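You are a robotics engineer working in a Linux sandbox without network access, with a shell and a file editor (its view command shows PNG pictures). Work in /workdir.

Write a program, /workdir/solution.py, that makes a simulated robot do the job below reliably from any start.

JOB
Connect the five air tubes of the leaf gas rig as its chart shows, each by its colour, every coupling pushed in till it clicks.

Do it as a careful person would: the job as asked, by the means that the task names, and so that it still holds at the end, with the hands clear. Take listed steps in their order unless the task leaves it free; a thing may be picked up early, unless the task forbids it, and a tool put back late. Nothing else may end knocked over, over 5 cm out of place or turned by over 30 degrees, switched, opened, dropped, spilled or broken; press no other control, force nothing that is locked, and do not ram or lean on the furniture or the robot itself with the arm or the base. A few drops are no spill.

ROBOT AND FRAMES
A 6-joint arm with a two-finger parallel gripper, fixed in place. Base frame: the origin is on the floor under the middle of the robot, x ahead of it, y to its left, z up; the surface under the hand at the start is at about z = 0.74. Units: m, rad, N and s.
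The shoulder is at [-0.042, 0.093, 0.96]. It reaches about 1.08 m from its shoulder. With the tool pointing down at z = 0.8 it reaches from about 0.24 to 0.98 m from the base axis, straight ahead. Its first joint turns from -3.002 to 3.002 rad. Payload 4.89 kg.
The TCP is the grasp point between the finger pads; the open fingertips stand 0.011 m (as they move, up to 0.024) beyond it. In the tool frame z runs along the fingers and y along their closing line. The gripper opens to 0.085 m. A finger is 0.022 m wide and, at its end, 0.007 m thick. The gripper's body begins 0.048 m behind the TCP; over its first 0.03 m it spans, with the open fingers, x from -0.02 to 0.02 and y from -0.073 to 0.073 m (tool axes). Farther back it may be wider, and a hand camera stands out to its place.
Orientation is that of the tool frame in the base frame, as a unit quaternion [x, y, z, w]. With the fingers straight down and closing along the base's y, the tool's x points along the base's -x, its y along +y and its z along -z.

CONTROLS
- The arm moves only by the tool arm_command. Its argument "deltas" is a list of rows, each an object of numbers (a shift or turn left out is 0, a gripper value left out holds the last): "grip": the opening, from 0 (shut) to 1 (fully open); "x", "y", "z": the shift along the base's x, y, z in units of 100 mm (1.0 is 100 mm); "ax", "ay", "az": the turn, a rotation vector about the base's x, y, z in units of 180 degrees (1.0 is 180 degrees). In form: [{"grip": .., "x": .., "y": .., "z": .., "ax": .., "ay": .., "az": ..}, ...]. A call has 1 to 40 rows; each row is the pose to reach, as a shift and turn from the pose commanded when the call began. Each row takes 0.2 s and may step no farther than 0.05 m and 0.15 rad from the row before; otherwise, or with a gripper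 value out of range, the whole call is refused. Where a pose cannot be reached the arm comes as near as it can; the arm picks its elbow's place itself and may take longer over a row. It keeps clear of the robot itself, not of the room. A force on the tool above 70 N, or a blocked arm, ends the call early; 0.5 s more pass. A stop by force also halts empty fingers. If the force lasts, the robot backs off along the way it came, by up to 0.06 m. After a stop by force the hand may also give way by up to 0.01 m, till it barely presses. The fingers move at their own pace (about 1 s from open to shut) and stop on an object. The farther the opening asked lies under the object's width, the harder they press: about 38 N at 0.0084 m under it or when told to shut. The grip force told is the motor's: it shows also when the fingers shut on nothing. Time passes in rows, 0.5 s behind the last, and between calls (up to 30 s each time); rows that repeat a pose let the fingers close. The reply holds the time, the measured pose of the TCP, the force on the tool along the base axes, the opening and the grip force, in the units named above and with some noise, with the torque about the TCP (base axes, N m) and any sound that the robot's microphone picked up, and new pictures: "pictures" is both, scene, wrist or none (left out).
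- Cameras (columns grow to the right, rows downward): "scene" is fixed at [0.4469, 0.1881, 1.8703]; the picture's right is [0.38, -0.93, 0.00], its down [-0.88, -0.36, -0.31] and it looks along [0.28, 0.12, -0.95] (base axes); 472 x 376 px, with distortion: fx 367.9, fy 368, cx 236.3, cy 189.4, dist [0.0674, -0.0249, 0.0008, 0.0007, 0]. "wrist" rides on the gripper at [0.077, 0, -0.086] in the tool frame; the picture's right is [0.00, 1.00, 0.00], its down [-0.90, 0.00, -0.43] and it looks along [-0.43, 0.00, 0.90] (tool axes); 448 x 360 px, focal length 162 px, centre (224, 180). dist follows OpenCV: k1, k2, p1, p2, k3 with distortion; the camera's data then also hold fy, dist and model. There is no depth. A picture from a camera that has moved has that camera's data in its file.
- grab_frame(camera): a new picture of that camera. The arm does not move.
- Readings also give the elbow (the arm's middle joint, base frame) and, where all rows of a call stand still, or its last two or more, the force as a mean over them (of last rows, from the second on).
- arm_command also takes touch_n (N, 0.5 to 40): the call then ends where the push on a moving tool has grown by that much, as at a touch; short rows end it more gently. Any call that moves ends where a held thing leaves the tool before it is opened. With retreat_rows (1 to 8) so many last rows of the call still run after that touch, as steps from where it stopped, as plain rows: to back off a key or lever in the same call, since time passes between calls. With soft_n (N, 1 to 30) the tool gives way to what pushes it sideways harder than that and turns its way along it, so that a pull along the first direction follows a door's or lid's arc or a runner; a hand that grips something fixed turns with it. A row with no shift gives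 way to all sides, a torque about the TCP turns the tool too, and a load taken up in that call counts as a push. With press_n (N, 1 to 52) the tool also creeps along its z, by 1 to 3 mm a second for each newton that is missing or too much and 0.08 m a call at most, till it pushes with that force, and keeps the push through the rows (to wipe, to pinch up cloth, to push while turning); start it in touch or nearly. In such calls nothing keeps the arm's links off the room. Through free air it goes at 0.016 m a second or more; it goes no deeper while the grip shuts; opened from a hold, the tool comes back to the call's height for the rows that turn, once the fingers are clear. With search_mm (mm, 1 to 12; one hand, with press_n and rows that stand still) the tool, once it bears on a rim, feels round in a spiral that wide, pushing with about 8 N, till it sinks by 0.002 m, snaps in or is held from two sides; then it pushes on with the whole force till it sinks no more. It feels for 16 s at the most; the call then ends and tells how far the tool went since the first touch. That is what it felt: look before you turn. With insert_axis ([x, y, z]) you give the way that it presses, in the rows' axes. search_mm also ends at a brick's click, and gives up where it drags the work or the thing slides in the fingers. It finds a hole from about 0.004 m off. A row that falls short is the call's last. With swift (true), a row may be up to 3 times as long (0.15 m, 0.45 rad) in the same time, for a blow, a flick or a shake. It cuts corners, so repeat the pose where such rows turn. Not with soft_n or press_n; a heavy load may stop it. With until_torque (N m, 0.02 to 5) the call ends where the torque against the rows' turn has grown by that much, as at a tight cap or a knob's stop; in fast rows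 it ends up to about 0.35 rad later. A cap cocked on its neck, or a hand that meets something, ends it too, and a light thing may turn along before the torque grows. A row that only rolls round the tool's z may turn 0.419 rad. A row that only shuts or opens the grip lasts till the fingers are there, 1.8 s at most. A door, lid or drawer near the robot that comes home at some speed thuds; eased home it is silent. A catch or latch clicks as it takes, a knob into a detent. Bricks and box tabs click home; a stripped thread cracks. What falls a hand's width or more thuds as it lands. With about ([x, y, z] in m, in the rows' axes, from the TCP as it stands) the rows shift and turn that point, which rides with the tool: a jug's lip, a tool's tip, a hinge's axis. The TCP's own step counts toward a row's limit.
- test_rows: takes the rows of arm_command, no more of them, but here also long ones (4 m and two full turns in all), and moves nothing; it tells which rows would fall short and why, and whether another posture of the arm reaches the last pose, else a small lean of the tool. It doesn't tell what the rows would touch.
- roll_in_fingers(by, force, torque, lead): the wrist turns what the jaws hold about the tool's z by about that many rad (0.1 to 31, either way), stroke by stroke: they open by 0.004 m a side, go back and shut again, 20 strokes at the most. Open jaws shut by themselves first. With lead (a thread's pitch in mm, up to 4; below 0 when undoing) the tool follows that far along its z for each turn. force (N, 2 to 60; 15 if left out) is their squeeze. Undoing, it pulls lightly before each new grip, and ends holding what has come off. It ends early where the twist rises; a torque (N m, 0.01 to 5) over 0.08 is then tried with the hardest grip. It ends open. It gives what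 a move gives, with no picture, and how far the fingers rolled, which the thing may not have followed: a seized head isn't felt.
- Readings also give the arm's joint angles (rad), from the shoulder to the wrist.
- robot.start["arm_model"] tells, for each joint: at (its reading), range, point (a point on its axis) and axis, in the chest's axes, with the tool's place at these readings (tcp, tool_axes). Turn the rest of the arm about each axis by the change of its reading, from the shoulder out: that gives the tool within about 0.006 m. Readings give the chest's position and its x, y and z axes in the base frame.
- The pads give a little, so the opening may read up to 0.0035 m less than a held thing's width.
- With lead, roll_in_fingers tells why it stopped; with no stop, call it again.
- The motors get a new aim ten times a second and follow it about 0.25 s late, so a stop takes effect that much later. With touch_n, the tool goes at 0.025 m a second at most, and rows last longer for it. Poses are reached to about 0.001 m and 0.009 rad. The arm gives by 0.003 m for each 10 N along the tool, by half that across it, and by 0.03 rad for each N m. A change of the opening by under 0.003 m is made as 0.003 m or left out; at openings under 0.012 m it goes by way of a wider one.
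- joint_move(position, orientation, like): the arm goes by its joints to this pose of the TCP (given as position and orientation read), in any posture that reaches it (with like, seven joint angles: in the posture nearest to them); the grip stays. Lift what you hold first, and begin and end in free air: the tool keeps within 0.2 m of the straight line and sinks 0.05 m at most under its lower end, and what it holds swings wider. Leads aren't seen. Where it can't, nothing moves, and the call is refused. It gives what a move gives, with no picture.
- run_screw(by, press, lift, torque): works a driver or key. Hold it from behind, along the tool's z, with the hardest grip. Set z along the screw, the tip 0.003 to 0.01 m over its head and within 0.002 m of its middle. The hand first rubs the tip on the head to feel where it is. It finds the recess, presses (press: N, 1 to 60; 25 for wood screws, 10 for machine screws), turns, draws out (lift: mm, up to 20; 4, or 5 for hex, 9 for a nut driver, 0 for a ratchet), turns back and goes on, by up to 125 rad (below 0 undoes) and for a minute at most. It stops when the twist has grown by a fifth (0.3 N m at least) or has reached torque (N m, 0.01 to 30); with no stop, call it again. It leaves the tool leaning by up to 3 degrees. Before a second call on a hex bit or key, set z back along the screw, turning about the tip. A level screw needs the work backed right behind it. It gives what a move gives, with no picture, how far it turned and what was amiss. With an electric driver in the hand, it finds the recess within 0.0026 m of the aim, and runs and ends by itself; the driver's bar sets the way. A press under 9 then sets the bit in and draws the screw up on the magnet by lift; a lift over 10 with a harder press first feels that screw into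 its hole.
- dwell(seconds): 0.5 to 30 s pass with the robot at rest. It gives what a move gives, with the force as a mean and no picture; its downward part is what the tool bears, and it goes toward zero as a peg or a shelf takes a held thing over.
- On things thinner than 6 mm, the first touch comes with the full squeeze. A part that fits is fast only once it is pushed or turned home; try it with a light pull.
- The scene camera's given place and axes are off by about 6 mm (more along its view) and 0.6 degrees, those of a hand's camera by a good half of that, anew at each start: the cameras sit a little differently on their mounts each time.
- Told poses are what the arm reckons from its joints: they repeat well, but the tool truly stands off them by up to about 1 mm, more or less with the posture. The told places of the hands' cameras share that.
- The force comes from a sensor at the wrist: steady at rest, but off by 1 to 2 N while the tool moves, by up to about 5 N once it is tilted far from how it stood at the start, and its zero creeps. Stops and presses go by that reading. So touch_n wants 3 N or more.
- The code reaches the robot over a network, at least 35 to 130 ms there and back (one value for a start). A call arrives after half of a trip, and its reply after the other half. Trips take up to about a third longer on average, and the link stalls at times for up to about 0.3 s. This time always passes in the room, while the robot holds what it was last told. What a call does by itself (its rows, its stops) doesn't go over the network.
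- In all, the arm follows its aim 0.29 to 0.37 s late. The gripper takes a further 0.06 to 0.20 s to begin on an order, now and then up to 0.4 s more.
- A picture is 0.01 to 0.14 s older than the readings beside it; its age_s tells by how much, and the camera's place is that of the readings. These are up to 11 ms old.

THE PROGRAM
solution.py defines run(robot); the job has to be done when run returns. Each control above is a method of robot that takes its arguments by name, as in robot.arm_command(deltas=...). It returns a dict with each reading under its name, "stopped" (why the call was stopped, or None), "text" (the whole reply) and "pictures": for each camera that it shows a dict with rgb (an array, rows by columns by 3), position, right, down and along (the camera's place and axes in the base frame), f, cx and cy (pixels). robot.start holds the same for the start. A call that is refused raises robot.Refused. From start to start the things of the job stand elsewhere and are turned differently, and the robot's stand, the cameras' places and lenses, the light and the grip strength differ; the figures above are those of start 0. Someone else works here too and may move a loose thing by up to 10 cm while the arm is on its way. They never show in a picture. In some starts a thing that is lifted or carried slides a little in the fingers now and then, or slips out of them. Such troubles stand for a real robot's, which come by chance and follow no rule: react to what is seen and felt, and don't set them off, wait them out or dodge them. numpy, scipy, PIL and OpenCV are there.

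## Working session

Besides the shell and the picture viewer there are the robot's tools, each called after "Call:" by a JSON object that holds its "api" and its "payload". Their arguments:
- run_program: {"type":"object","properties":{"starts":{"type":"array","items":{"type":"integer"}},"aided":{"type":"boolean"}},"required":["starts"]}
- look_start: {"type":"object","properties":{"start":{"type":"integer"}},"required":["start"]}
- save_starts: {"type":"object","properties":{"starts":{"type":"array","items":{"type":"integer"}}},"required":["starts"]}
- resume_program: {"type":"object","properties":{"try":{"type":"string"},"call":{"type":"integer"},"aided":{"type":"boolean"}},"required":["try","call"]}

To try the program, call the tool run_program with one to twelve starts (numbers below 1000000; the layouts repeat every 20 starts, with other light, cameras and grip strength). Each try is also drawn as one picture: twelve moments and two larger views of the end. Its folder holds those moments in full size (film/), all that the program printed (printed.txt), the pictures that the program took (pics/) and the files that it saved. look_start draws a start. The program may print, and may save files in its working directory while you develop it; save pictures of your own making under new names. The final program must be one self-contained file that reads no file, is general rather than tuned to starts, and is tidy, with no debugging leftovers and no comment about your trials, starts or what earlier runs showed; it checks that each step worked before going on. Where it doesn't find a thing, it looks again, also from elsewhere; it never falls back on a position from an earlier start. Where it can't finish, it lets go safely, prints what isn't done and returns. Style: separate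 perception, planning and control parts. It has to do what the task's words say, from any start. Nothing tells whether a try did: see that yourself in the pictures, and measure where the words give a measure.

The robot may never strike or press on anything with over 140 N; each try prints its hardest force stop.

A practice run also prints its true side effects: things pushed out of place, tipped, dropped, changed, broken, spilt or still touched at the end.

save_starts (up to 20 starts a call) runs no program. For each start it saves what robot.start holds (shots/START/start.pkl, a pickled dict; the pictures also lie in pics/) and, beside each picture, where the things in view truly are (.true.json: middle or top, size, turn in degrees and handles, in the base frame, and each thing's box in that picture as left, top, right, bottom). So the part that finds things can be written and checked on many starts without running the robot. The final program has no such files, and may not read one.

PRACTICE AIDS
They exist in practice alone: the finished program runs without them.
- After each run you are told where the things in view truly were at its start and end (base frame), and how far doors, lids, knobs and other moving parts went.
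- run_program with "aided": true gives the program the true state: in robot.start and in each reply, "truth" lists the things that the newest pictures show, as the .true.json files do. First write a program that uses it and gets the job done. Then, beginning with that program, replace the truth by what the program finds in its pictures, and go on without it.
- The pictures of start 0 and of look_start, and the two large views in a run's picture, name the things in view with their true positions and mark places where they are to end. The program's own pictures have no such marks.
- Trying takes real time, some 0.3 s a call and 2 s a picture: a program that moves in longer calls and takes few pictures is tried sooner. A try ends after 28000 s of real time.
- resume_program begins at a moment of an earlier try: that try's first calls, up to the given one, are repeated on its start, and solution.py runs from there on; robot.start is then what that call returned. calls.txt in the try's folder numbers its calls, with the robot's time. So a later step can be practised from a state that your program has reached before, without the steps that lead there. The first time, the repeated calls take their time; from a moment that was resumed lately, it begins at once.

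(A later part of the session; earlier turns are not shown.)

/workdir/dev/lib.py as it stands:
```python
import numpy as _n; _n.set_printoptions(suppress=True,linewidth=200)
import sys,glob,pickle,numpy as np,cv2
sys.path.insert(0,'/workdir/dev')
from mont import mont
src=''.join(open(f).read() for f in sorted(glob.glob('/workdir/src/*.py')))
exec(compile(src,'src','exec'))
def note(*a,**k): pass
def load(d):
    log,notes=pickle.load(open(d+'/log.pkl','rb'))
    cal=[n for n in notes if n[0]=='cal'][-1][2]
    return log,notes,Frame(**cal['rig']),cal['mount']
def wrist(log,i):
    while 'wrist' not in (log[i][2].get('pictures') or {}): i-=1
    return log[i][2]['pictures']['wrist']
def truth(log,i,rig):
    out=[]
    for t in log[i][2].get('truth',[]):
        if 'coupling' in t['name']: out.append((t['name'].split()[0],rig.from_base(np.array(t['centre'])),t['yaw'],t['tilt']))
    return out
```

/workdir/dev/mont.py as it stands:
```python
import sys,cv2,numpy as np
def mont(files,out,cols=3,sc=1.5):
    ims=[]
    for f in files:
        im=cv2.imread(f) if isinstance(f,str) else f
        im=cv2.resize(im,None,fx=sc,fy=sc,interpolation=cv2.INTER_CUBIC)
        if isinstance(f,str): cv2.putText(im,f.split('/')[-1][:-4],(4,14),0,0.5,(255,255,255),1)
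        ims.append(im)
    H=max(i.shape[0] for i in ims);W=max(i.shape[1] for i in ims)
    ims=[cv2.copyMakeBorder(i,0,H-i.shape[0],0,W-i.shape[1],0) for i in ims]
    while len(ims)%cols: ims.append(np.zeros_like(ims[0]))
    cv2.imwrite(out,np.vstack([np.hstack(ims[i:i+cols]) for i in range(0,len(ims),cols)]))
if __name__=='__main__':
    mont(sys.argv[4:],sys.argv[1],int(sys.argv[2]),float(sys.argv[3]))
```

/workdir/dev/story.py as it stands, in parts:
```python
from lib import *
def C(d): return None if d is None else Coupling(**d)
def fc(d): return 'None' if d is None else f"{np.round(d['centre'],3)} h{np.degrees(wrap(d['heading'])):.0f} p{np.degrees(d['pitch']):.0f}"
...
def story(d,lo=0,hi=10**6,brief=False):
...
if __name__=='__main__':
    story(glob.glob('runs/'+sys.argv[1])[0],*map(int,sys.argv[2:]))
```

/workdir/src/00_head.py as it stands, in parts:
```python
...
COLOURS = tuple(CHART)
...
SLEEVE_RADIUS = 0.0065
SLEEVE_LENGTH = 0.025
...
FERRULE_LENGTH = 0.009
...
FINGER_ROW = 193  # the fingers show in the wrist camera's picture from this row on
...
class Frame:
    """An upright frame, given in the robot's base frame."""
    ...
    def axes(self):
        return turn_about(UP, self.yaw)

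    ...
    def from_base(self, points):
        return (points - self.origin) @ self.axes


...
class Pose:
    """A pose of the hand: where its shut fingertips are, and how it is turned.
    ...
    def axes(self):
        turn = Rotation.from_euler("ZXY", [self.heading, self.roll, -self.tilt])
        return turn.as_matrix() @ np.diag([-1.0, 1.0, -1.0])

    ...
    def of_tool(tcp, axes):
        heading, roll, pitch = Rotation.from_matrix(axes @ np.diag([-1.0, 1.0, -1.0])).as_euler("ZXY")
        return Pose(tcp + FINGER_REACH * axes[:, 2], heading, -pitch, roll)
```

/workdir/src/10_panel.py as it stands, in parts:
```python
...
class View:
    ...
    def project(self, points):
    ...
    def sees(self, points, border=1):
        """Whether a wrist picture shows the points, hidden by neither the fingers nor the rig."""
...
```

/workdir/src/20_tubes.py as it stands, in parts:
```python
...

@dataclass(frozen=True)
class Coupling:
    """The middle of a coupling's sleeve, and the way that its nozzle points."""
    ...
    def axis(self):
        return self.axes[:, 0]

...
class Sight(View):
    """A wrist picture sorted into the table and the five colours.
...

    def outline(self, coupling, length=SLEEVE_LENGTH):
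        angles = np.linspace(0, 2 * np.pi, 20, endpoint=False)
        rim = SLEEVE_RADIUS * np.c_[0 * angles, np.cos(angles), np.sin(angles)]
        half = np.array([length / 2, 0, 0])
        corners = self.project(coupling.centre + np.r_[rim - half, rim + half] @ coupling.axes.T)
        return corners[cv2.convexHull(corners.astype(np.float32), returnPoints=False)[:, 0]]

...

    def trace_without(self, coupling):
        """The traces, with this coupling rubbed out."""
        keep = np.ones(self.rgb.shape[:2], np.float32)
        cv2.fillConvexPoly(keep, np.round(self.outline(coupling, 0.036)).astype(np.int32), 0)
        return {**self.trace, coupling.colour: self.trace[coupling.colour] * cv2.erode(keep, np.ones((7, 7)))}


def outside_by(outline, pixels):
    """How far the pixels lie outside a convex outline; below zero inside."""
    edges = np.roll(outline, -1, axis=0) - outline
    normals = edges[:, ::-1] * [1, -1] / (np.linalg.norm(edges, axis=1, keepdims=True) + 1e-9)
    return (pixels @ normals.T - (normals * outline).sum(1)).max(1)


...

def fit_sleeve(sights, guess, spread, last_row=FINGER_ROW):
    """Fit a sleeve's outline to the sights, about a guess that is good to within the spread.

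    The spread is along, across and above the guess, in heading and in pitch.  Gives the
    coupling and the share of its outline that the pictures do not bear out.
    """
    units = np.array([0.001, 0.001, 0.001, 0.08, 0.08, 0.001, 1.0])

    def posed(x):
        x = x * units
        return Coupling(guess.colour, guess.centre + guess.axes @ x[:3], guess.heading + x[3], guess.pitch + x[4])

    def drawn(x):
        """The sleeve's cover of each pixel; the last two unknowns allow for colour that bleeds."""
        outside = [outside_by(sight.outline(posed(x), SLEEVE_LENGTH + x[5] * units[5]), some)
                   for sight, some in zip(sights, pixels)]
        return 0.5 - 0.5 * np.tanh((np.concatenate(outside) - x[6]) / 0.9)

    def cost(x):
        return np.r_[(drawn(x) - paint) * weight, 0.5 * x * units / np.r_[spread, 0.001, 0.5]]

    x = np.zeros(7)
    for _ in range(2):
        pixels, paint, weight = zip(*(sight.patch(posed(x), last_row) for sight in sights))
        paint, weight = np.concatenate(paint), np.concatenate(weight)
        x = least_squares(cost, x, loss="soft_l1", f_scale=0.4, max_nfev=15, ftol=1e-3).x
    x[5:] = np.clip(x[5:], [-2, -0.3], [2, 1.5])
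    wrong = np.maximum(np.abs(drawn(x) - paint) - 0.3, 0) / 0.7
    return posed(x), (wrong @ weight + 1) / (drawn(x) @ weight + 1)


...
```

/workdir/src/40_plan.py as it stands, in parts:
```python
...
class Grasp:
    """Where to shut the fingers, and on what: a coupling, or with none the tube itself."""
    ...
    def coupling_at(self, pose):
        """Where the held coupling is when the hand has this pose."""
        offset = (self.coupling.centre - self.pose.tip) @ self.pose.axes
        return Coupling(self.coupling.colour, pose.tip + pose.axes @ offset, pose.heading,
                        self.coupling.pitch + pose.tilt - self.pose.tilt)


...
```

```bash
cd /workdir && ls runs/009_start19 && python3 - <<'EOF'
p='dev/story.py'; s=open(p).read()
s=s.replace('''    line=''
''','''    line=''
    def print(l,p=__builtins__['print'] if isinstance(__builtins__,dict) else __builtins__.print):
        if brief:
            if 'snap' in l and 'search' not in l and '!!' not in l or '==' not in l: return
            l=re.sub(r' err\\[([^]]*)\\]',lambda m:' e['+','.join(str(round(float(x))) for x in m.group(1).split())+']',l); l=re.sub(r'\\|\\d+ end.*','',l); l=re.sub(r'\\|\\d+ ','|',l); l=re.sub(r' +',' ',l).replace('measure n3','m').replace('take short0.0 ','take ').replace('grasp tilt','g').replace(' o0.03 ',' ').replace('asideNone c0.0','')
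            l=re.sub(r'held w12.\\d e\\[-?[01],-?[01],-?[01]\\] dh-?[012] tp-?[012] ','ok',l)
        p(l)
''').replace("from lib import *","from lib import *\nimport re")
s=s.replace("    story(glob.glob('runs/'+sys.argv[1])[0],*map(int,sys.argv[2:]))","""    if sys.argv[1]=='-b':
        for a in sys.argv[2:]:
            for d in sorted(glob.glob('runs/'+a)): print('#',d); story(d,brief=True)
    else: story(glob.glob('runs/'+sys.argv[1])[0],*map(int,sys.argv[2:]))""")
open(p,'w').write(s)
EOF
python3 dev/story.py -b '009*'
```

```text
calls.txt
film
film.png
log.pkl
pics
printed.txt
solution.py
# runs/009_start0
[98] == yellow |m [0.085 0.305 0.008] h32 p9 e[0,0,2] dh-0 tp0 |g-9 cost4.0 port1 aside-0.06 c4.4 |drag coupling [0.088 0.307 0.003] h-148 c4.0 -> [0.053 0.367 0.003] h-148 |take short-0.0 w12.8 True
[154] == red |m [-0.13 0.188 0.007] h62 p8 e[1,-1,1] dh-0 tp0 |g24 cost0.0 port0  |take short-0.0 w12.8 True |held w12.8 e[1,-1,2] dh-0 tp0 |held w12.8 e[0,-1,1] dh-2 tp8 |push p0 d-8.3 f[ 0. -0. -0.] None |search p0 d-2.0 f[-10. 0. 1.] None
# runs/009_start1
[68] == blue |m [-0.097 0.353 0.008] h-8 p10 e[-1,-1,1] dh-0 tp0 |g26 cost0.0 port8 aside0.09 c0.2 |take w12.7 True |ok|held w12.7 e[-1,0,0] dh1 tp10 |push p8 d-1.0 f[-23. -1. 2.] None |search p8 d4.9 f[-7. -1. 1.] None
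[147] == yellow |m [0.095 0.308 0.008] h24 p9 e[-1,-1,2] dh-0 tp0 |g9 cost4.0 port1 aside0.09 c5.3 |drag coupling [0.093 0.307 0.003] h24 c4.0 -> [0.038 0.402 0.003] h24 |take w12.7 True
# runs/009_start10
[25] == red |m [-0.124 0.085 0.008] h-69 p9 e[-1,0,-1] dh0 tp0 |g25 cost0.0 port3  |take w12.7 True |ok|held w12.7 e[-1,-1,-1] dh3 tp9 |push p3 d-0.6 f[-24. -1. 4.] None |search p3 d3.8 f[-11. 0. 1.] None
[88] == blue |m [-0.097 0.389 0.008] h8 p9 e[-1,0,0] dh0 tp0 |g25 cost0.0 port8 aside0.09 c0.2 |take w12.7 True |ok|held w12.7 e[0,-1,-1] dh0 tp8 |push p8 d-0.9 f[-22. -0. 1.] None |search p8 d2.4 f[-4. -0. 1.] None
[135] == green |m [ 0.109 -0.371 0.006] h4 p-0 e[0,0,-1] dh-0 tp0 |g16 cost0.0 port2 aside-0.06 c0.4 |take w12.7 True |held w12.7 e[0,0,-2] dh-0 tp0 |ok|push p2 d-1.0 f[-23. -3. 4.] None |search p2 d4.8 f[-10. -1. 2.] snap
# runs/009_start14
[10] == red |m [-0.059 -0.231 0.008] h-15 p2 e[0,0,0] dh0 tp1 |g16 cost0.6 port3 aside0.03 c0.0 |take short2.7 w30.3 False
[19] == red |m [-0.059 -0.231 0.007] h-15 p3 e[0,0,0] dh0 tp1 |g16 cost0.6 port3 aside0.03 c0.0 |take short2.7 w30.3 False
[28] == red |m [-0.059 -0.231 0.007] h-15 p3 e[0,0,0] dh0 tp1 |g16 cost0.6 port3 aside0.03 c0.0 |take short2.6 w30.3 False
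[37] == red |m [-0.059 -0.231 0.008] h-15 p1 e[0,0,0] dh0 tp2 |g16 cost0.7 port3 aside0.03 c0.0 |take short2.7 w30.3 False
[46] == red |m [-0.059 -0.222 0.007] h-12 p5 e[0,0,0] dh-1 tp0 |g16 cost0.5 port3 aside0.03 c0.0 |take short2.3 w12.9 True |held w12.9 e[0,0,2] dh1 tp1 |held w12.9 e[-1,0,2] dh1 tp1 |push p3 d-2.3 f[-25. -2. -1.] None |search p3 d5.1 f[-9. -1. 0.] None
[154] == green |m [-0.088 -0.308 0.007] h21 p10 e[-1,0,1] dh-1 tp0 |g26 cost0.0 port2 aside-0.06 c0.4 |take w12.9 True |ok|held w12.9 e[0,0,0] dh-0 tp10 |push p2 d-1.7 f[-22. -1. -0.] None |search p2 d3.8 f[-5. -0. 0.] None
[171] == green |m [-0.031 0.103 0.009] h-8 p-6 e[0,-1,0] dh-0 tp7 |g26 cost1.0 port2 aside-0.06 c0.7 |take w12.9 True |held w12.9 e[1,0,0] dh-0 tp7 |ok|push p2 d-2.0 f[-25. -1. -0.] None |search p2 d3.3 f[-12. -1. -0.] snap
[188] == green |m [-0.094 0.01 0.008] h-40 p11 e[-1,0,0] dh-1 tp0 |g27 cost0.0 port5  |take w12.9 True |ok|held w12.9 e[0,0,1] dh3 tp9 |push p5 d-1.5 f[-24. -3. 4.] None |search p5 d3.7 f[-12. -0. 0.] None
[221] == yellow |m [0.121 0.357 0.008] h11 p11 e[-1,0,1] dh1 tp0 |g27 cost0.0 port1 aside0.09 c1.3 |take w12.9 True |ok|held w12.9 e[0,0,1] dh-0 tp10 |push p1 d-1.1 f[-24. -1. 1.] None |search p1 d4.9 f[-7. -0. -0.] None
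[256] == yellow |m [-0.013 0.264 0.01 ] h8 p-2 e[-1,1,1] dh-2 tp5 |g22 cost0.3 port4 asideNone c0.3 |take w12.9 True |held w12.9 e[0,0,2] dh-2 tp5 |held w12.9 e[-1,0,2] dh-1 tp3 |push p4 d3.1 f[-17. -1. 0.] None |search p4 d5.2 f[-12. -0. 0.] None
# runs/009_start19
[10] == red |m [-0.056 -0.192 0.007] h-1 p10 e[1,0,1] dh-0 tp0 |g26 cost0.1 port0 aside-0.03 c0.0 |take short-0.0 w12.7 True |ok|held w12.7 e[2,0,0] dh1 tp9 |push p0 d-9.8 f[-2. -1. -0.] None |search p0 d-7.1 f[-12. -1. 2.] None
[30] == purple |m [-0.061 -0.056 0.01 ] h70 p2 e[0,0,3] dh1 tp0 |g34 cost1.0 port7 aside-0.03 c1.0 |take w12.7 True |held w12.5 e[-1,0,4] dh1 tp-5 |held w12.5 e[0,-1,3] dh-0 tp-3 |push p7 d-7.9 f[-3. 0. 2.] None |search p7 d2.7 f[-10. -0. 1.] None
[106] == green |m [ 0.107 -0.4 0.008] h15 p8 e[0,1,2] dh-0 tp0 |g24 cost0.0 port2 aside-0.03 c0.0 |take w12.7 True |held w12.7 e[0,-1,2] dh-0 tp0 |held w12.7 e[1,-1,2] dh-0 tp8 |push p2 d-9.4 f[-4. -0. 1.] None |search p2 d-5.4 f[-12. -0. 2.] None
[126] == green |m [-0.064 0.106 0.008] h15 p-2 e[1,0,0] dh-2 tp9 |g16 cost0.0 port2 aside-0.03 c0.0 |take w12.7 True |held w12.7 e[1,0,-2] dh-1 tp9 |held w12.7 e[2,-1,-2] dh-1 tp9 |push p2 d-5.6 f[2. 1. 4.] None |search p2 d-6.4 f[-12. -0. 2.] None
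[146] == green |m [-0.064 0.107 0.009] h5 p-3 e[0,0,0] dh-3 tp12 |g13 cost0.0 port2 aside-0.03 c0.0 |take w12.7 True |held w12.7 e[1,-1,0] dh-3 tp13 |held w12.7 e[1,-1,1] dh-2 tp10 |push p2 d-8.8 f[-3. 1. 0.] None |search p2 d-6.8 f[-13. -0. 1.] None
[181] == green |drag pinch [-0.084 0.108 0. ] h-4 c1.1 -> [-0.145 0.143 0. ] h-4 |take w2.0 True |!! heard pop
[191] == green |m [-0.039 0.098 0.006] h6 p6 e[2,-1,-1] dh-1 tp0 |g24 o0.022 cost0.7 port5 asideNone c0.3 |take short2.7 w22.0 False
[200] == green |m [-0.04 0.098 0.008] h8 p3 e[1,0,0] dh0 tp0 |g16 cost0.0 port5  |take short7.3 w30.0 False
[209] == green |m [-0.039 0.098 0.007] h6 p8 e[2,-1,-1] dh-1 tp0 |g24 cost0.0 port5  |take short3.0 w30.0 False
[218] == red |m [-0.062 0.192 0.009] h14 p3 e[0,0,1] dh0 tp4 |g19 cost0.0 port0 aside-0.12 c0.7 |take w12.7 True |held w12.7 e[1,0,1] dh0 tp4 |held w12.7 e[0,0,2] dh-0 tp7 |push p0 d-10.0 f[-3. -0. 1.] None |search p0 d-5.7 f[-13. -0. 1.] None
[253] == red |m [-0.147 0.137 0.008] h59 p-5 e[1,-1,0] dh-3 tp5 |g16 o0.022 cost1.4 port0  |take w12.7 True |held w12.7 e[1,0,-2] dh-3 tp5 |held w12.7 e[1,-1,-1] dh-3 tp5 |push p0 d-3.6 f[-1. 1. 0.] None |search p0 d-6.1 f[-12. 1. 2.] None
[272] == red |m [-0.066 0.19 0.01 ] h28 p-4 e[0,0,0] dh-4 tp13 |g12 cost0.0 port0  |take w12.7 True |held w12.7 e[1,-1,0] dh-5 tp13 |held w12.7 e[1,0,0] dh-3 tp9 |push p0 d-8.9 f[-2. 0. 0.] None |search p0 d-5.2 f[-14. -0. 2.] None
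[291] == red |m [-0.067 0.189 0.01 ] h24 p-19 e[1,0,0] dh-5 tp12 |g-3 cost0.0 port0  |take w12.7 True |held w12.7 e[1,0,1] dh-6 tp12 |held w12.7 e[1,-1,1] dh2 tp-6 |push p0 d-4.4 f[-3. 1. 0.] None |search p0 d-0.3 f[-10. 2. 0.] snap
[322] == yellow |m [-0.097 0.016 0.006] h-48 p11 e[0,0,-1] dh-1 tp0 |g27 cost0.0 port4  |take w12.7 True |ok|held w12.7 e[0,0,-1] dh3 tp10 |push p4 d-8.7 f[-1. 0. 0.] None |search p4 d-5.2 f[-13. -0. 2.] None
[341] == yellow |m [-0.065 0.021 0.007] h-31 p9 e[1,-1,0] dh-1 tp0 |g25 cost0.0 port4  |take short-0.0 w12.7 True |ok|held w12.7 e[1,-1,1] dh1 tp9 |push p4 d-8.8 f[-6. 0. 1.] None |search p4 d-5.0 f[-13. 0. 2.] None
[360] == yellow |m [-0.065 0.022 0.007] h-30 p10 e[1,0,-1] dh-1 tp0 |g26 cost0.0 port4  |take w12.7 True |ok|held w12.7 e[0,-1,0] dh2 tp10 |push p4 d-9.1 f[-3. 0. -0.] None |search p4 d-6.6 f[-13. 0. 2.] None
[379] == yellow |m [-0.065 0.021 0.007] h-30 p9 e[1,0,-1] dh-1 tp0 |g25 cost0.0 port4  |take w12.7 True |held w12.7 e[0,-1,0] dh-0 tp-3 |held w12.7 e[1,-1,0] dh2 tp6 |push p4 d-9.1 f[-5. 1. 3.] None |search p4 d0.1 f[-12. -0. 2.] snap 
# runs/009_start2
[40] == blue |m [0.129 0.363 0.007] h16 p1 e[0,1,0] dh-0 tp0 |g16 cost0.0 port8 aside0.09 c0.2 |take w12.7 True |ok|held w12.7 e[0,0,2] dh1 tp0 |push p8 d-7.6 f[ 1. -1. 0.] None |search p8 d1.0 f[-10. -1. 1.] snap
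[57] == blue |m [-0.067 0.017 0.008] h47 p10 e[0,0,0] dh0 tp0 |g26 cost0.0 port6  |take short-0.0 w12.7 True |ok|held w12.7 e[0,0,1] dh-2 tp9 |push p6 d-8.9 f[-4. 1. 0.] None |search p6 d-5.0 f[-11. 0. 1.] None
[90] == green |m [ 0.079 -0.467 0.007] h-8 p8 e[2,1,0] dh-0 tp0 |g24 cost0.3 port5 aside0.03 c0.3 |take short-0.0 w0.0 False
[100] == green |m [ 0.078 -0.466 0.008] h-7 p-1 e[0,1,1] dh-0 tp0 |g24 cost0.3 port5 aside0.03 c0.3 |take short-0.0 w0.0 False
[110] == green |m [ 0.079 -0.466 0.007] h-7 p-1 e[1,1,0] dh0 tp0 |g24 cost0.3 port5 aside0.03 c0.3 |take short-0.0 w0.0 False
[120] == green |m [ 0.078 -0.466 0.007] h-7 p-2 e[0,1,1] dh-0 tp0 |g24 cost0.3 port5 aside0.03 c0.3 |take short-0.0 w0.0 False
[130] == green |m [ 0.079 -0.467 0.007] h-7 p-1 e[1,1,0] dh-0 tp0 |g24 cost0.3 port5 aside0.03 c0.3 |take short-0.0 w0.0 False
[140] == green |m [ 0.079 -0.466 0.007] h-8 p-1 e[1,1,1] dh-1 tp0 |g24 cost0.3 port5 aside0.03 c0.3 |take short-0.0 w0.0 False
[194] == yellow |m [-0.085 0.212 0.009] h63 p11 e[-1,0,1] dh-0 tp0 |g27 cost0.0 port1  |take short-0.0 w12.7 True |ok|held w12.7 e[0,0,1] dh-3 tp11 |push p1 d-8.6 f[-3. 0. 0.] None |search p1 d-4.1 f[-13. -0. 1.] None
[213] == yellow |m [-0.064 0.147 0.007] h36 p14 e[0,1,0] dh1 tp0 |g30 cost0.0 port1 asideNone c0.3 |take w12.7 True |ok|held w12.7 e[-1,0,0] dh-1 tp14 |push p1 d-7.9 f[-1. 0. -0.] None |search p1 d-5.0 f[-7. -0. -0.] None
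[232] == yellow |m [-0.067 0.156 0.007] h41 p12 e[0,1,0] dh-0 tp0 |g28 cost0.0 port1  |take w12.7 True |ok|held w12.7 e[0,0,0] dh-3 tp12 |push p1 d-8.4 f[-2. 0. 1.] None |search p1 d-5.0 f[-12. -0. 1.] None
# runs/009_start3
[40] == blue |m [0.002 0.382 0.007] h27 p9 e[2,0,1] dh-0 tp0 |g25 cost0.0 port8 aside0.09 c0.2 |take w12.8 True |ok|held w12.8 e[1,0,0] dh0 tp8 |push p8 d0.1 f[-22. 0. 1.] None |search p8 d3.7 f[-11. -0. 0.] None
[60] == blue |m [-0.076 -0.148 0.009] h-2 p-3 e[2,0,0] dh2 tp9 |g13 cost0.0 port8 aside0.09 c0.2 |take w12.8 True |held w12.8 e[2,0,0] dh2 tp9 |held w12.8 e[2,0,0] dh1 tp6 |push p8 d-7.7 f[-3. -0. -0.] None |search p8 d-3.6 f[-13. -0. 1.] None
[80] == blue |m [-0.067 -0.147 0.009] h-6 p-3 e[1,0,-1] dh1 tp12 |g13 cost0.0 port8 aside0.09 c0.2 |take w12.8 True |held w12.8 e[2,0,-1] dh2 tp12 |held w12.8 e[2,0,-1] dh2 tp9 |push p8 d-8.1 f[-5. 1. -0.] None |search p8 d-4.7 f[-14. -0. 1.] None
[100] == blue |m [-0.068 -0.147 0.009] h-0 p-4 e[2,0,0] dh1 tp13 |g12 cost0.0 port8 aside0.09 c0.2 |take w12.8 True |held w12.8 e[2,0,0] dh1 tp13 |held w12.8 e[2,0,-1] dh1 tp9 |push p8 d-8.5 f[-2. 0. -1.] None |search p8 d-4.5 f[-13. -0. 2.] None
[150] == green
[159] == green
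[168] == green |drag pinch [ 0.031 -0.453 0.004] h-7 c1.8 -> [-0.129 -0.453 0.004] h-7 |take short-0.0 w2.3 True
[197] == green |m [-0.074 0.123 0.008] h45 p11 e[1,0,0] dh0 tp0 |g27 cost0.0 port2  |take short-0.0 w12.8 True |ok|held w12.8 e[1,0,0] dh-2 tp11 |push p2 d-0.4 f[-23. -0. 6.] None |search p2 d1.2 f[-8. -0. -1.] None
[245] == yellow |m [-0.052 0.204 0.007] h49 p16 e[1,0,-1] dh1 tp0 |g32 cost0.0 port1 asideNone c0.3 |take w12.8 True |ok|held w12.8 e[0,0,0] dh-3 tp16 |push p1 d2.7 f[-14. -0. 4.] None |search p1 d3.4 f[-7. 0. -1.] None
# runs/009_start4
[126] == yellow |m [0.075 0.309 0.009] h21 p9 e[-1,0,2] dh-0 tp0 |g9 cost4.0 port1 aside0.09 c1.3 |drag coupling [0.074 0.309 0.003] h21 c4.0 -> [0.039 0.369 0.003] h21 |take short-0.0 w12.8 True
# runs/009_start5
[10] == purple |m [-0.155 -0.033 0.008] h82 p5 e[0,0,2] dh0 tp0 |g16 cost0.0 port9 aside0.03 c0.0 |take w12.9 True |ok|ok|push p9 d-3.1 f[ 0. -0. 0.] None |search p9 d4.3 f[-12. -0. 2.] snap
[41] == blue |m [0.108 0.409 0.008] h5 p10 e[-1,0,1] dh0 tp0 |g26 cost0.0 port8 aside0.09 c0.2 |take w12.9 True |ok|held w12.9 e[1,0,2] dh0 tp6 |push p8 d-3.5 f[-1. -0. 0.] None |search p8 d-0.1 f[-7. -1. 1.] None
# runs/009_start8
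[10] == purple |drag pinch [-0.042 -0.154 0.004] h-19 c19.0 -> [-0.152 -0.154 0.004] h-19 |take short-0.0 w2.4 True
[107] == yellow |m [-0.1 0.159 0.007] h-35 p9 e[-1,0,0] dh-1 tp0 |g25 cost0.0 port4 aside0.12 c0.4 |take w12.8 True |ok|held w12.8 e[-1,0,-1] dh-0 tp8 |push p4 d0.8 f[-20. -0. 3.] None |search p4 d4.4 f[-10. 0. 1.] snap
```

```bash
cd /workdir && cat > dev/tx.py <<'EOF'
from lib import *
log,notes,rig,mount=load(glob.glob('runs/'+sys.argv[1])[0])
for i in map(int,sys.argv[2:]):
    n,kw,r=log[i]; p=Pose.of_tool(rig.from_base(np.array(r['position'])),rig.axes.T@Rotation.from_quat(r['orientation']).as_matrix())
    print(i,{k:v for k,v in kw.items() if k!='insert_axis'},p.tip.round(4),np.degrees([p.heading,p.tilt,p.roll]).round(1),np.round(r['joint angles'],2)[3],'|',' '.join(l for l in r['text'].split('\n') if not l.split(':')[0] in('t','position','orientation','moment','joint angles','elbow','chest position','chest axes','truth','gripper_force'))[:520])
EOF
python3 dev/tx.py 009_start2 69 70 71 72 96 97 98; python3 dev/tx.py 009_start3 53 54 55 56; python3 dev/tx.py 009_start19 188
cat > dev/ds.py <<'EOF'
from lib import *
# dataset of close looks and in-hand looks, with truth
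M=[];H=[]
for d in sorted(sum([glob.glob('runs/'+a) for a in sys.argv[1:]],[])):
    log,notes,rig,mount=load(d); table=[n for n in notes if n[0]=='cal'][-1][2]['table']
    def tr(i,c):
        T=[t for t in truth(log,i,rig) if t[0]==c['colour']]
        return min(T,key=lambda t:np.linalg.norm(t[1]-c['centre'])) if T else None
    for tag,i,k in notes:
        if tag=='measure' and k['coupling'] and k['n']==3:
            t=tr(i,k['coupling'])
            if t and np.linalg.norm(t[1]-k['coupling']['centre'])<.01: M.append(dict(d=d,i=i,pics=[wrist(log,j) for j in (i-2,i-1,i)],rig=rig.__dict__,mount=mount,table=table,c=k['coupling'],t=t))
        if tag=='held' and 'wrist' in (log[i][2].get('pictures') or {}):
            r=log[i][2]; g=k['grasp']; G=Grasp(Pose(**g['pose']),0,0,Coupling(**g['coupling']))
            p=Pose.of_tool(rig.from_base(np.array(r['position'])),rig.axes.T@Rotation.from_quat(r['orientation']).as_matrix()); c=G.coupling_at(p)
            t=tr(i,c.__dict__)
            if t: H.append(dict(d=d,i=i,pic=wrist(log,i),rig=rig.__dict__,mount=mount,table=table,c=c.__dict__,t=t,pose=p.__dict__))
pickle.dump((M,H),open('/tmp/ds.pkl','wb')); print(len(M),len(H))
EOF
python3 dev/ds.py '008*' '009*'
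cat > dev/t6.py <<'EOF'
from lib import *
M,H=pickle.load(open('/tmp/ds.pkl','rb'))
def crop(pic,m,c,Z=5):
    rig=Frame(**m['rig']); s=Sight(pic,rig,m['mount'],m['table']); q=s.project(c.centre); x,y=(q-22).astype(int)
    out=[]
    for im in ((255*(s.rgb[...,::-1]/255)**.7).astype(np.uint8),cv2.cvtColor((s.solid[c.colour]*255).astype(np.uint8),cv2.COLOR_GRAY2BGR)):
        a=cv2.resize(im[y:y+44,x:x+44],None,fx=Z,fy=Z,interpolation=cv2.INTER_CUBIC)
        cv2.polylines(a,[((s.outline(c)-[x,y]+.5)*Z).astype(np.int32)],True,(255,255,0),1); out.append(a)
    return np.vstack(out)
def tc(m): t=m['t']; return Coupling(t[0],t[1],np.radians(t[2]+90)-m['rig']['yaw'],np.radians(t[3]-90))
if __name__=='__main__':
  ims=[]
  for m in [m for m in M if m['c']['pitch']>.16][::7][:3]:
    ims+=[crop(p,m,tc(m)) for p in m['pics']]
  ims=ims[:8]+[crop(m['pic'],m,tc(m)) for m in H[::23][:16]]
  mont(ims,'v/b.png',8,1)
EOF
python3 dev/t6.py
```

```text
69 {'touch_n': 28} [-0.0243 -0.0633  0.0381] [-0. 15. -0.] 1.54 | force: [-3.3, -1.8, 0.3] grip_width: 0.0127 joints allow a turn about the tool's z of: [3.316, -2.618] stopped in row 8: the force on the tool changed by as much as was asked; the commanded pose now lies on the row's line, as far along as the tool got
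70 {} [-0.0265 -0.0624  0.0392] [-0.2 17.1  0. ] 1.58 | force: [0.8, 0.3, -0.6] grip_width: 0.0127 joints allow a turn about the tool's z of: [3.316, -2.618]
71 {'press_n': 28, 'search_mm': 7} [-0.0204 -0.0638  0.0457] [-0.3  7.6  1.1] 1.4 | force: [-0.9, -0.1, -0.2] mean force: [-8.13, -7.93, 0.71] grip_width: 0.0127 joints allow a turn about the tool's z of: [3.316, -2.618] the tool went since the first touch: [0.0063, 0.0041, 0.0084] stopped in row 3: it sank and bears again, or is held from two sides; the commanded pose is now the measured one
72 {} [-0.0692 -0.0637  0.0448] [-0.3  7.6  1.1] 1.57 | force: [0.8, 0.3, 0.0] grip_width: 0.0127 joints allow a turn about the tool's z of: [3.316, -2.618]
96 {} [ 0.0137 -0.4251  0.0465] [59.9  9.3 -2.5] 0.2 | force: [-0.7, 0.4, 1.1] grip_width: 0.0305 joints allow a turn about the tool's z of: [4.712, -1.222]
97 {'touch_n': 4} [ 0.0139 -0.4251  0.0347] [59.9  9.3 -2.5] 0.23 | force: [-1.0, 0.5, 1.0] grip_width: 0.0305 joints allow a turn about the tool's z of: [4.712, -1.222]
98 {} [ 0.0138 -0.4252  0.0348] [59.9  9.3 -2.5] 0.23 | force: [-0.9, 0.4, 1.0] mean force: [-0.93, 0.29, 0.92] grip_width: 0.0 joints allow a turn about the tool's z of: [4.712, -1.222]
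53 {'touch_n': 28} [-0.0151 -0.147   0.0379] [ 0.1 14.8  0.1] 1.37 | force: [-16.1, -15.6, 1.2] mean force: [-16.0, -15.66, 1.32] grip_width: 0.0128 joints allow a turn about the tool's z of: [3.491, -2.443]
54 {} [-0.0282 -0.147   0.0387] [ 0.2 16.2 -0. ] 1.44 | force: [0.6, -0.9, -0.3] grip_width: 0.0128 joints allow a turn about the tool's z of: [3.491, -2.443]
55 {'press_n': 28, 'search_mm': 7} [-0.0116 -0.1475  0.0434] [0.  6.5 0.8] 1.2 | force: [-1.7, -1.3, -0.1] mean force: [-7.92, -8.03, 0.12] grip_width: 0.0125 joints allow a turn about the tool's z of: [3.491, -2.443] the tool went since the first touch: [0.0058, 0.0045, 0.0053] stopped in row 3: it sank and bears again, or is held from two sides; the commanded pose is now the measured one
56 {} [-0.0693 -0.1477  0.043 ] [0.  6.5 0.8] 1.42 | force: [0.6, 0.2, -0.7] grip_width: 0.0125 joints allow a turn about the tool's z of: [3.491, -2.443]
188 {} [-0.0836  0.1073  0.0008] [-3.9 -0.1 -0.1] 2.0 | force: [-0.2, -0.5, 0.4] mean force: [-0.22, -0.52, 0.5] grip_width: 0.002 joints allow a turn about the tool's z of: [2.967, -2.967]
170 308
```

View /workdir/v/b.png

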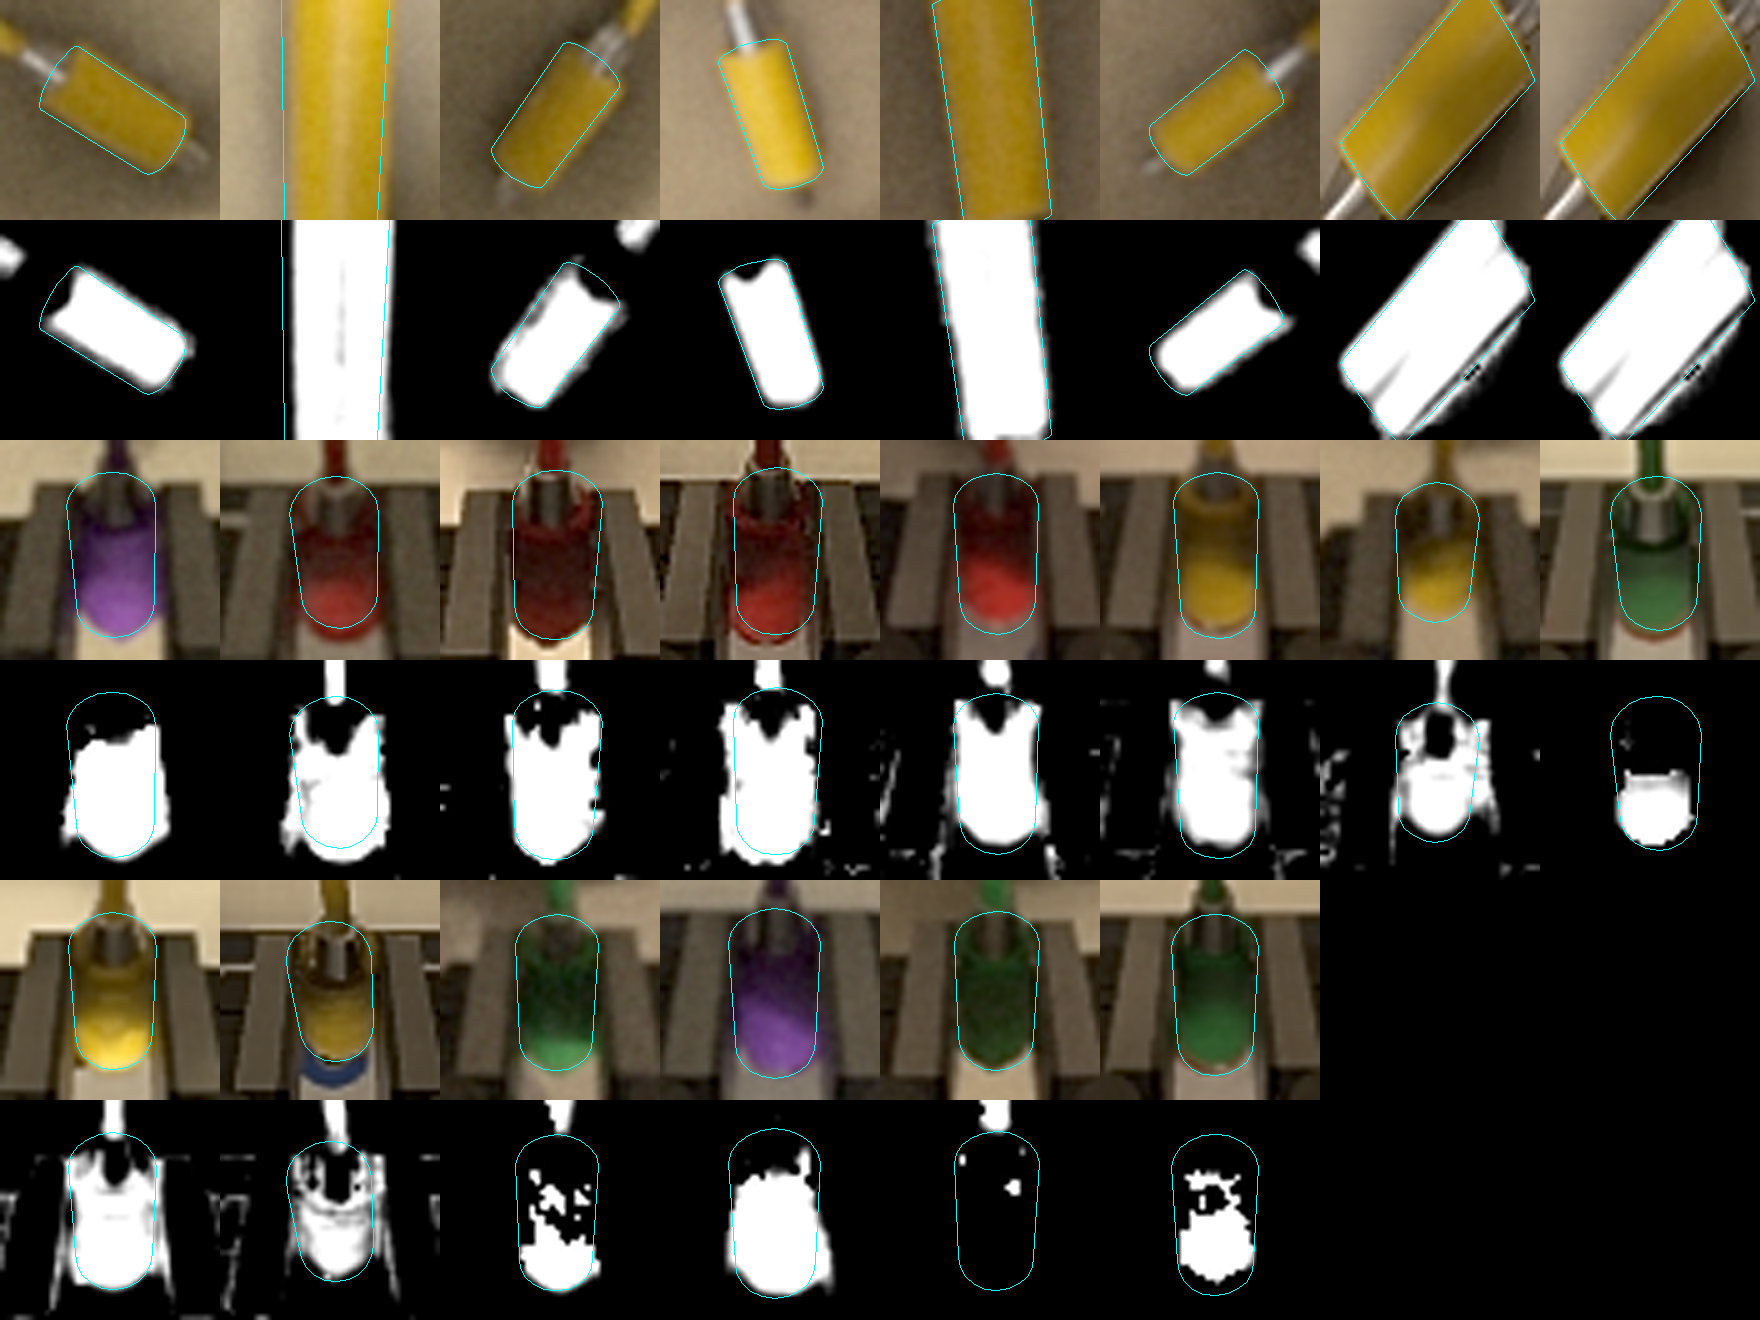

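```bash
cd /workdir && python3 dev/tx.py 009_start2 93 94 95| cut -c1-560; cat > dev/t7.py <<'EOF'
from lib import *
R=[]
for d in sorted(sum([glob.glob('runs/'+a) for a in sys.argv[1:]],[])):
    log,notes,rig,mount=load(d); last=None
    for tag,i,k in notes:
        if tag=='held': last=(i,k)
        if tag=='push':
            j,kk=last; g=kk['grasp']; G=Grasp(Pose(**g['pose']),0,0,Coupling(**g['coupling'])); r=log[j][2]
            p=Pose.of_tool(rig.from_base(np.array(r['position'])),rig.axes.T@Rotation.from_quat(r['orientation']).as_matrix()); c=G.coupling_at(p)
            T=[t for t in truth(log,j,rig) if t[0]==c.colour]; t=min(T,key=lambda t:np.linalg.norm(t[1]-c.centre))
            e=(t[1]-c.centre)*1000; pit=t[3]-90
            R.append((round(e[2]+22*np.sin(np.radians(pit)),1),round(e[1],1),round(e[0],1),pit,'S' if log[i][2].get('heard') else '-',round(k['depth']*1000,1),round(k['force'][0]),'stop' if log[i][2]['stopped'] else ''))
R.sort()
print('nozzle dz, dy, dx, pitch, snap, depth, f')
print(len(R)); print(' '.join('(%.1f %.1f %.1f p%d %s d%.1f f%d%s)'%r for r in R if r[4]=='-' or abs(r[0])>1.6 or abs(r[3])>3))
S=np.array([[r[5],r[6],r[2]] for r in R if r[4]=='S']); print(np.percentile(S,[0,5,50,95,100],axis=0))
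EOF
python3 dev/t7.py '008*' '009*'
```

```text
93 {'pictures': 'wrist'} [ 0.0561 -0.3631  0.086 ] [48.2 14.4 -0.5] 0.09 | force: [-0.7, 0.5, 0.2] grip_width: 0.0305 out of reach, approached as far as the arm can: row 9 (row 9: joint 3 at its end (1 is at the shoulder); short by 0.002 m and 0.07 rad) joints allow a turn about the tool's z of: [4.538, -1.396]
94 {'pictures': 'wrist'} [ 0.0066 -0.4204  0.0816] [69.2  7.4 -2.8] 0.2 | force: [-0.7, 1.0, 0.7] mean force: [-0.67, 0.65, 0.65] grip_width: 0.0305 joints allow a turn about the tool's z of: [4.887, -1.047]
95 {} [ 0.0137 -0.4251  0.0791] [59.9  9.3 -2.5] 0.02 | force: [-1.5, 0.4, 0.5] grip_width: 0.0305 out of reach, approached as far as the arm can: row 3 (row 3: joint 3 at its end (1 is at the shoulder); short by 0.005 m and 0.052 rad) joints allow a turn about the tool's z of: [4.712, -1.222]
nozzle dz, dy, dx, pitch, snap, depth, f
154
(-5.9 0.3 -0.5 p-16 - d2.7 f-14) (-5.5 0.3 -0.3 p-11 - d-8.6 f-3stop) (-5.4 -0.2 1.1 p-14 - d-7.9 f-1stop) (-5.3 0.6 -1.3 p-8 - d-9.4 f-4stop) (-4.8 -0.3 -0.5 p-12 - d-8.4 f-2stop) (-4.8 0.2 0.2 p-9 - d-0.8 f-23) (-4.6 -0.2 1.1 p-9 - d-0.6 f-23) (-4.6 -0.0 0.5 p-10 - d-1.1 f-24) (-4.6 0.1 -1.3 p-11 - d-0.4 f-23) (-4.5 0.1 0.4 p-8 - d-1.6 f-23) (-4.5 0.3 -0.4 p-7 - d-10.0 f-3stop) (-4.4 0.8 -1.0 p-10 - d-8.8 f-3stop) (-4.3 -0.2 1.0 p-10 - d-1.0 f-23) (-4.3 0.1 -0.7 p-6 - d-3.5 f-1stop) (-4.2 0.1 -0.5 p-9 - d-8.9 f-4stop) (-4.2 0.1 -0.2 p-10 - d-1.7 f-22) (-4.2 0.7 -0.5 p-8 - d-8.3 f0stop) (-4.1 0.7 -0.9 p-9 - d-8.8 f-6stop) (-4.0 0.1 0.4 p-9 - d-1.5 f-24) (-3.7 0.8 -0.1 p-10 - d-9.1 f-3stop) (-3.6 -0.0 -1.5 p-9 - d-9.8 f-2stop) (-3.4 -0.4 1.0 p-3 - d3.1 f-17) (-3.3 0.5 -0.8 p-9 - d-8.9 f-2stop) (-3.2 0.1 -1.0 p-8 - d0.1 f-22) (-2.8 0.9 0.7 p-9 - d-0.6 f-24) (-2.7 -0.2 -1.7 p-9 -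 d-8.1 f-5stop) (-2.6 0.4 -0.4 p-10 - d-8.7 f-1stop) (-2.6 0.5 -1.5 p-9 - d-8.5 f-2stop) (-2.5 -0.5 0.6 p-1 - d-2.3 f-25) (-2.5 0.1 0.1 p-3 S d-0.0 f-21) (-2.4 -0.2 1.1 p-8 - d0.8 f-20) (-2.4 0.5 -2.2 p-6 - d-7.7 f-3stop) (-2.3 0.0 1.1 p-4 S d0.5 f-20) (-2.3 0.6 -0.7 p-6 - d-9.1 f-5stop) (-2.3 0.8 -0.3 p3 - d-7.9 f-3stop) (-2.3 1.2 0.1 p-8 - d-0.9 f-22) (-2.2 -0.5 -0.3 p0 - d-7.6 f1stop) (-1.9 0.2 -0.1 p-6 S d2.0 f-19) (-1.8 0.9 -1.7 p-9 - d-5.6 f2stop) (-1.7 0.4 -0.5 p2 - d-3.9 f-2stop) (-1.1 -0.0 -0.9 p-5 S d1.3 f-17) (-0.8 -0.3 0.4 p1 - d-2.5 f-27stop) (-0.8 -0.2 -1.3 p-2 - d-2.0 f-25) (-0.7 -0.2 0.2 p1 - d-3.1 f0stop) (-0.5 1.0 -1.2 p-5 - d-3.6 f-1stop) (-0.3 -0.2 0.7 p2 - d-1.3 f-26) (0.7 0.6 -1.1 p0 - d-1.0 f-23) (1.5 0.8 -1.4 p6 - d-4.4 f-3stop) (1.7 1.5 0.3 p0 S d0.2 f-22) (1.8 0.7 0.3 p1 S d0.9 f-20) (1.9 0.1 1.5 p2 S d-1.0 f-26) (1.9 0.8 -0.1 p0 S d0.8 f-18) (2.3 0.3 1.7 p1 S d-1.0 f-24) (3.4 0.7 0.8 p5 S d0.2 f-20)
[[ -1.9   -28.     -2.   ]
 [ -0.7   -25.     -1.555]
 [  0.3   -21.      0.1  ]
 [  1.21  -18.      1.155]
 [  2.    -17.      1.7  ]]
```

```bash
cd /workdir && python3 - <<'EOF'
p='src/20_tubes.py'; s=open(p).read()
a=s.index("    def outline("); b=s.index("    def trace_without")
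s=s[:a]+'''    def outline(self, coupling, span=(-SLEEVE_LENGTH / 2, SLEEVE_LENGTH / 2), radius=SLEEVE_RADIUS):
        """The outline of a coupling's sleeve, or of another cylinder on its axis."""
        angles = np.linspace(0, 2 * np.pi, 20, endpoint=False)
        rims = [np.c_[along + 0 * angles, radius * np.cos(angles), radius * np.sin(angles)] for along in span]
        corners = self.project(coupling.centre + np.concatenate(rims) @ coupling.axes.T)
        return corners[cv2.convexHull(corners.astype(np.float32), returnPoints=False)[:, 0]]

    def patch(self, coupling):
        """The pixels in and round a sleeve, its colour there, and how far nothing else covers them."""
        outline, size = self.outline(coupling), (self.rgb.shape[1], FINGER_ROW)
        low = np.clip(outline.min(0) - 5, 0, size).astype(int)
        high = np.clip(outline.max(0) + 6, low, np.minimum(low + 100, size)).astype(int)
        pixels = np.mgrid[low[0]:high[0], low[1]:high[1]].reshape(2, -1).T
        pixels = pixels[outside_by(outline, pixels) < 4]
        at = pixels[:, 1], pixels[:, 0]
        others = np.max([self.solid[colour] for colour in COLOURS if colour != coupling.colour], axis=0)
        free = 1 - cv2.dilate(others, np.ones((3, 3)))[at]
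        towards = (self.position - coupling.centre) / np.linalg.norm(self.position - coupling.centre)
        for end in (-1, 1):
            if end * towards @ coupling.axis > PAR[0]:
                steel = self.outline(coupling, end * (SLEEVE_LENGTH / 2 + np.array([0, FERRULE_LENGTH])), PAR[1])
                free *= outside_by(steel, pixels) > PAR[2]
        return pixels, self.solid[coupling.colour][at], free

'''+s[b:]
s=s.replace("self.outline(coupling, 0.036)","self.outline(coupling, (-0.018, 0.018))").replace("sight.patch(posed(x), last_row)","sight.patch(posed(x))").replace(", last_row=FINGER_ROW","")
s=s.replace('''        outside = [outside_by(sight.outline(posed(x), SLEEVE_LENGTH + x[5] * units[5]), some)
                   for sight, some in zip(sights, pixels)]''','''        coupling, half = posed(x), (SLEEVE_LENGTH + x[5] * units[5]) / 2
        outside = [outside_by(sight.outline(coupling, (-half, half)), some) for sight, some in zip(sights, pixels)]''')
s=s.replace("@dataclass(frozen=True)\nclass Coupling","PAR=[0.1,0.004,1.0]\n@dataclass(frozen=True)\nclass Coupling")
open(p,'w').write(s)
EOF
cat > dev/t8.py <<'EOF'
from t6 import *
import lib
D=[(m,[Sight(p,Frame(**m['rig']),m['mount'],m['table']) for p in m['pics']]) for m in M[::2]]
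def ev(name,sel=(0,1,2)):
    E=[]
    for m,S in D:
        g=replace(Coupling(**m['c']),pitch=0.); S=[S[k] for k in sel if S[k].sees(g.centre)]
        c,mis=fit_sleeve(S,g,[.01,.01,.01,1,.2]); t=tc(m)
        E.append(np.r_[(c.centre-t.centre)@g.axes*1000,np.degrees(c.pitch-t.pitch),mis])
    E=np.array(E); print(name,'mean',E.mean(0).round(2),'sd',E.std(0).round(2),'pitch pct',np.percentile(E[:,3],[0,5,95,100]).round(1),'by colour',[round(float(E[[m['c']['colour']==c for m,_ in D],3].mean()),1) for c in COLOURS]); return E
if __name__=='__main__':
  for par in ([2,.004,1],[.1,.004,1.],[.1,.0045,2.],[-.2,.004,1.5]):
    lib.PAR[:]=par; ev(par)
  lib.PAR[:]=[.1,.0045,2.]; ev('02',(0,2)); ev('01',(0,1))
EOF
time python3 dev/t8.py
```

```text
[2, 0.004, 1] mean [-0.1  -0.05  0.39  3.53  0.04] sd [0.77 0.59 0.97 4.18 0.02] pitch pct [-7.7 -2.5 10.  15.6] by colour [3.3, 7.3, 1.8, 3.6, 1.4]
[0.1, 0.004, 1.0] mean [-0.45 -0.05  0.07 -0.3   0.02] sd [0.68 0.59 1.01 1.96 0.02] pitch pct [-9.  -2.9  2.2  5.7] by colour [0.2, 0.5, -0.9, -0.5, -0.7]
[0.1, 0.0045, 2.0] mean [-0.48 -0.05  0.   -0.61  0.01] sd [0.71 0.59 1.01 1.8  0.02] pitch pct [-7.9 -3.1  1.7  3.8] by colour [-0.0, -0.2, -1.0, -0.8, -1.0]
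[-0.2, 0.004, 1.5] mean [-0.33 -0.05  0.06 -0.6   0.01] sd [0.69 0.59 1.03 2.02 0.02] pitch pct [-10.2  -4.1   1.5   3.9] by colour [-0.0, -0.3, -1.0, -0.9, -0.9]
02 mean [-0.04 -0.08 -0.07 -1.27  0.01] sd [0.89 0.63 1.12 2.23 0.03] pitch pct [-9.2 -5.7  1.3  4.2] by colour [-1.2, -1.4, -1.4, -1.4, -1.0]
01 mean [-0.51 -0.02 -0.14 -0.74  0.01] sd [0.7  0.61 1.88 2.85 0.02] pitch pct [-10.4  -6.2   2.9   6.9] by colour [0.0, -0.1, -2.0, -0.7, -0.7]
real	0m30.169s
user	0m47.699s
sys	0m1.791s
```

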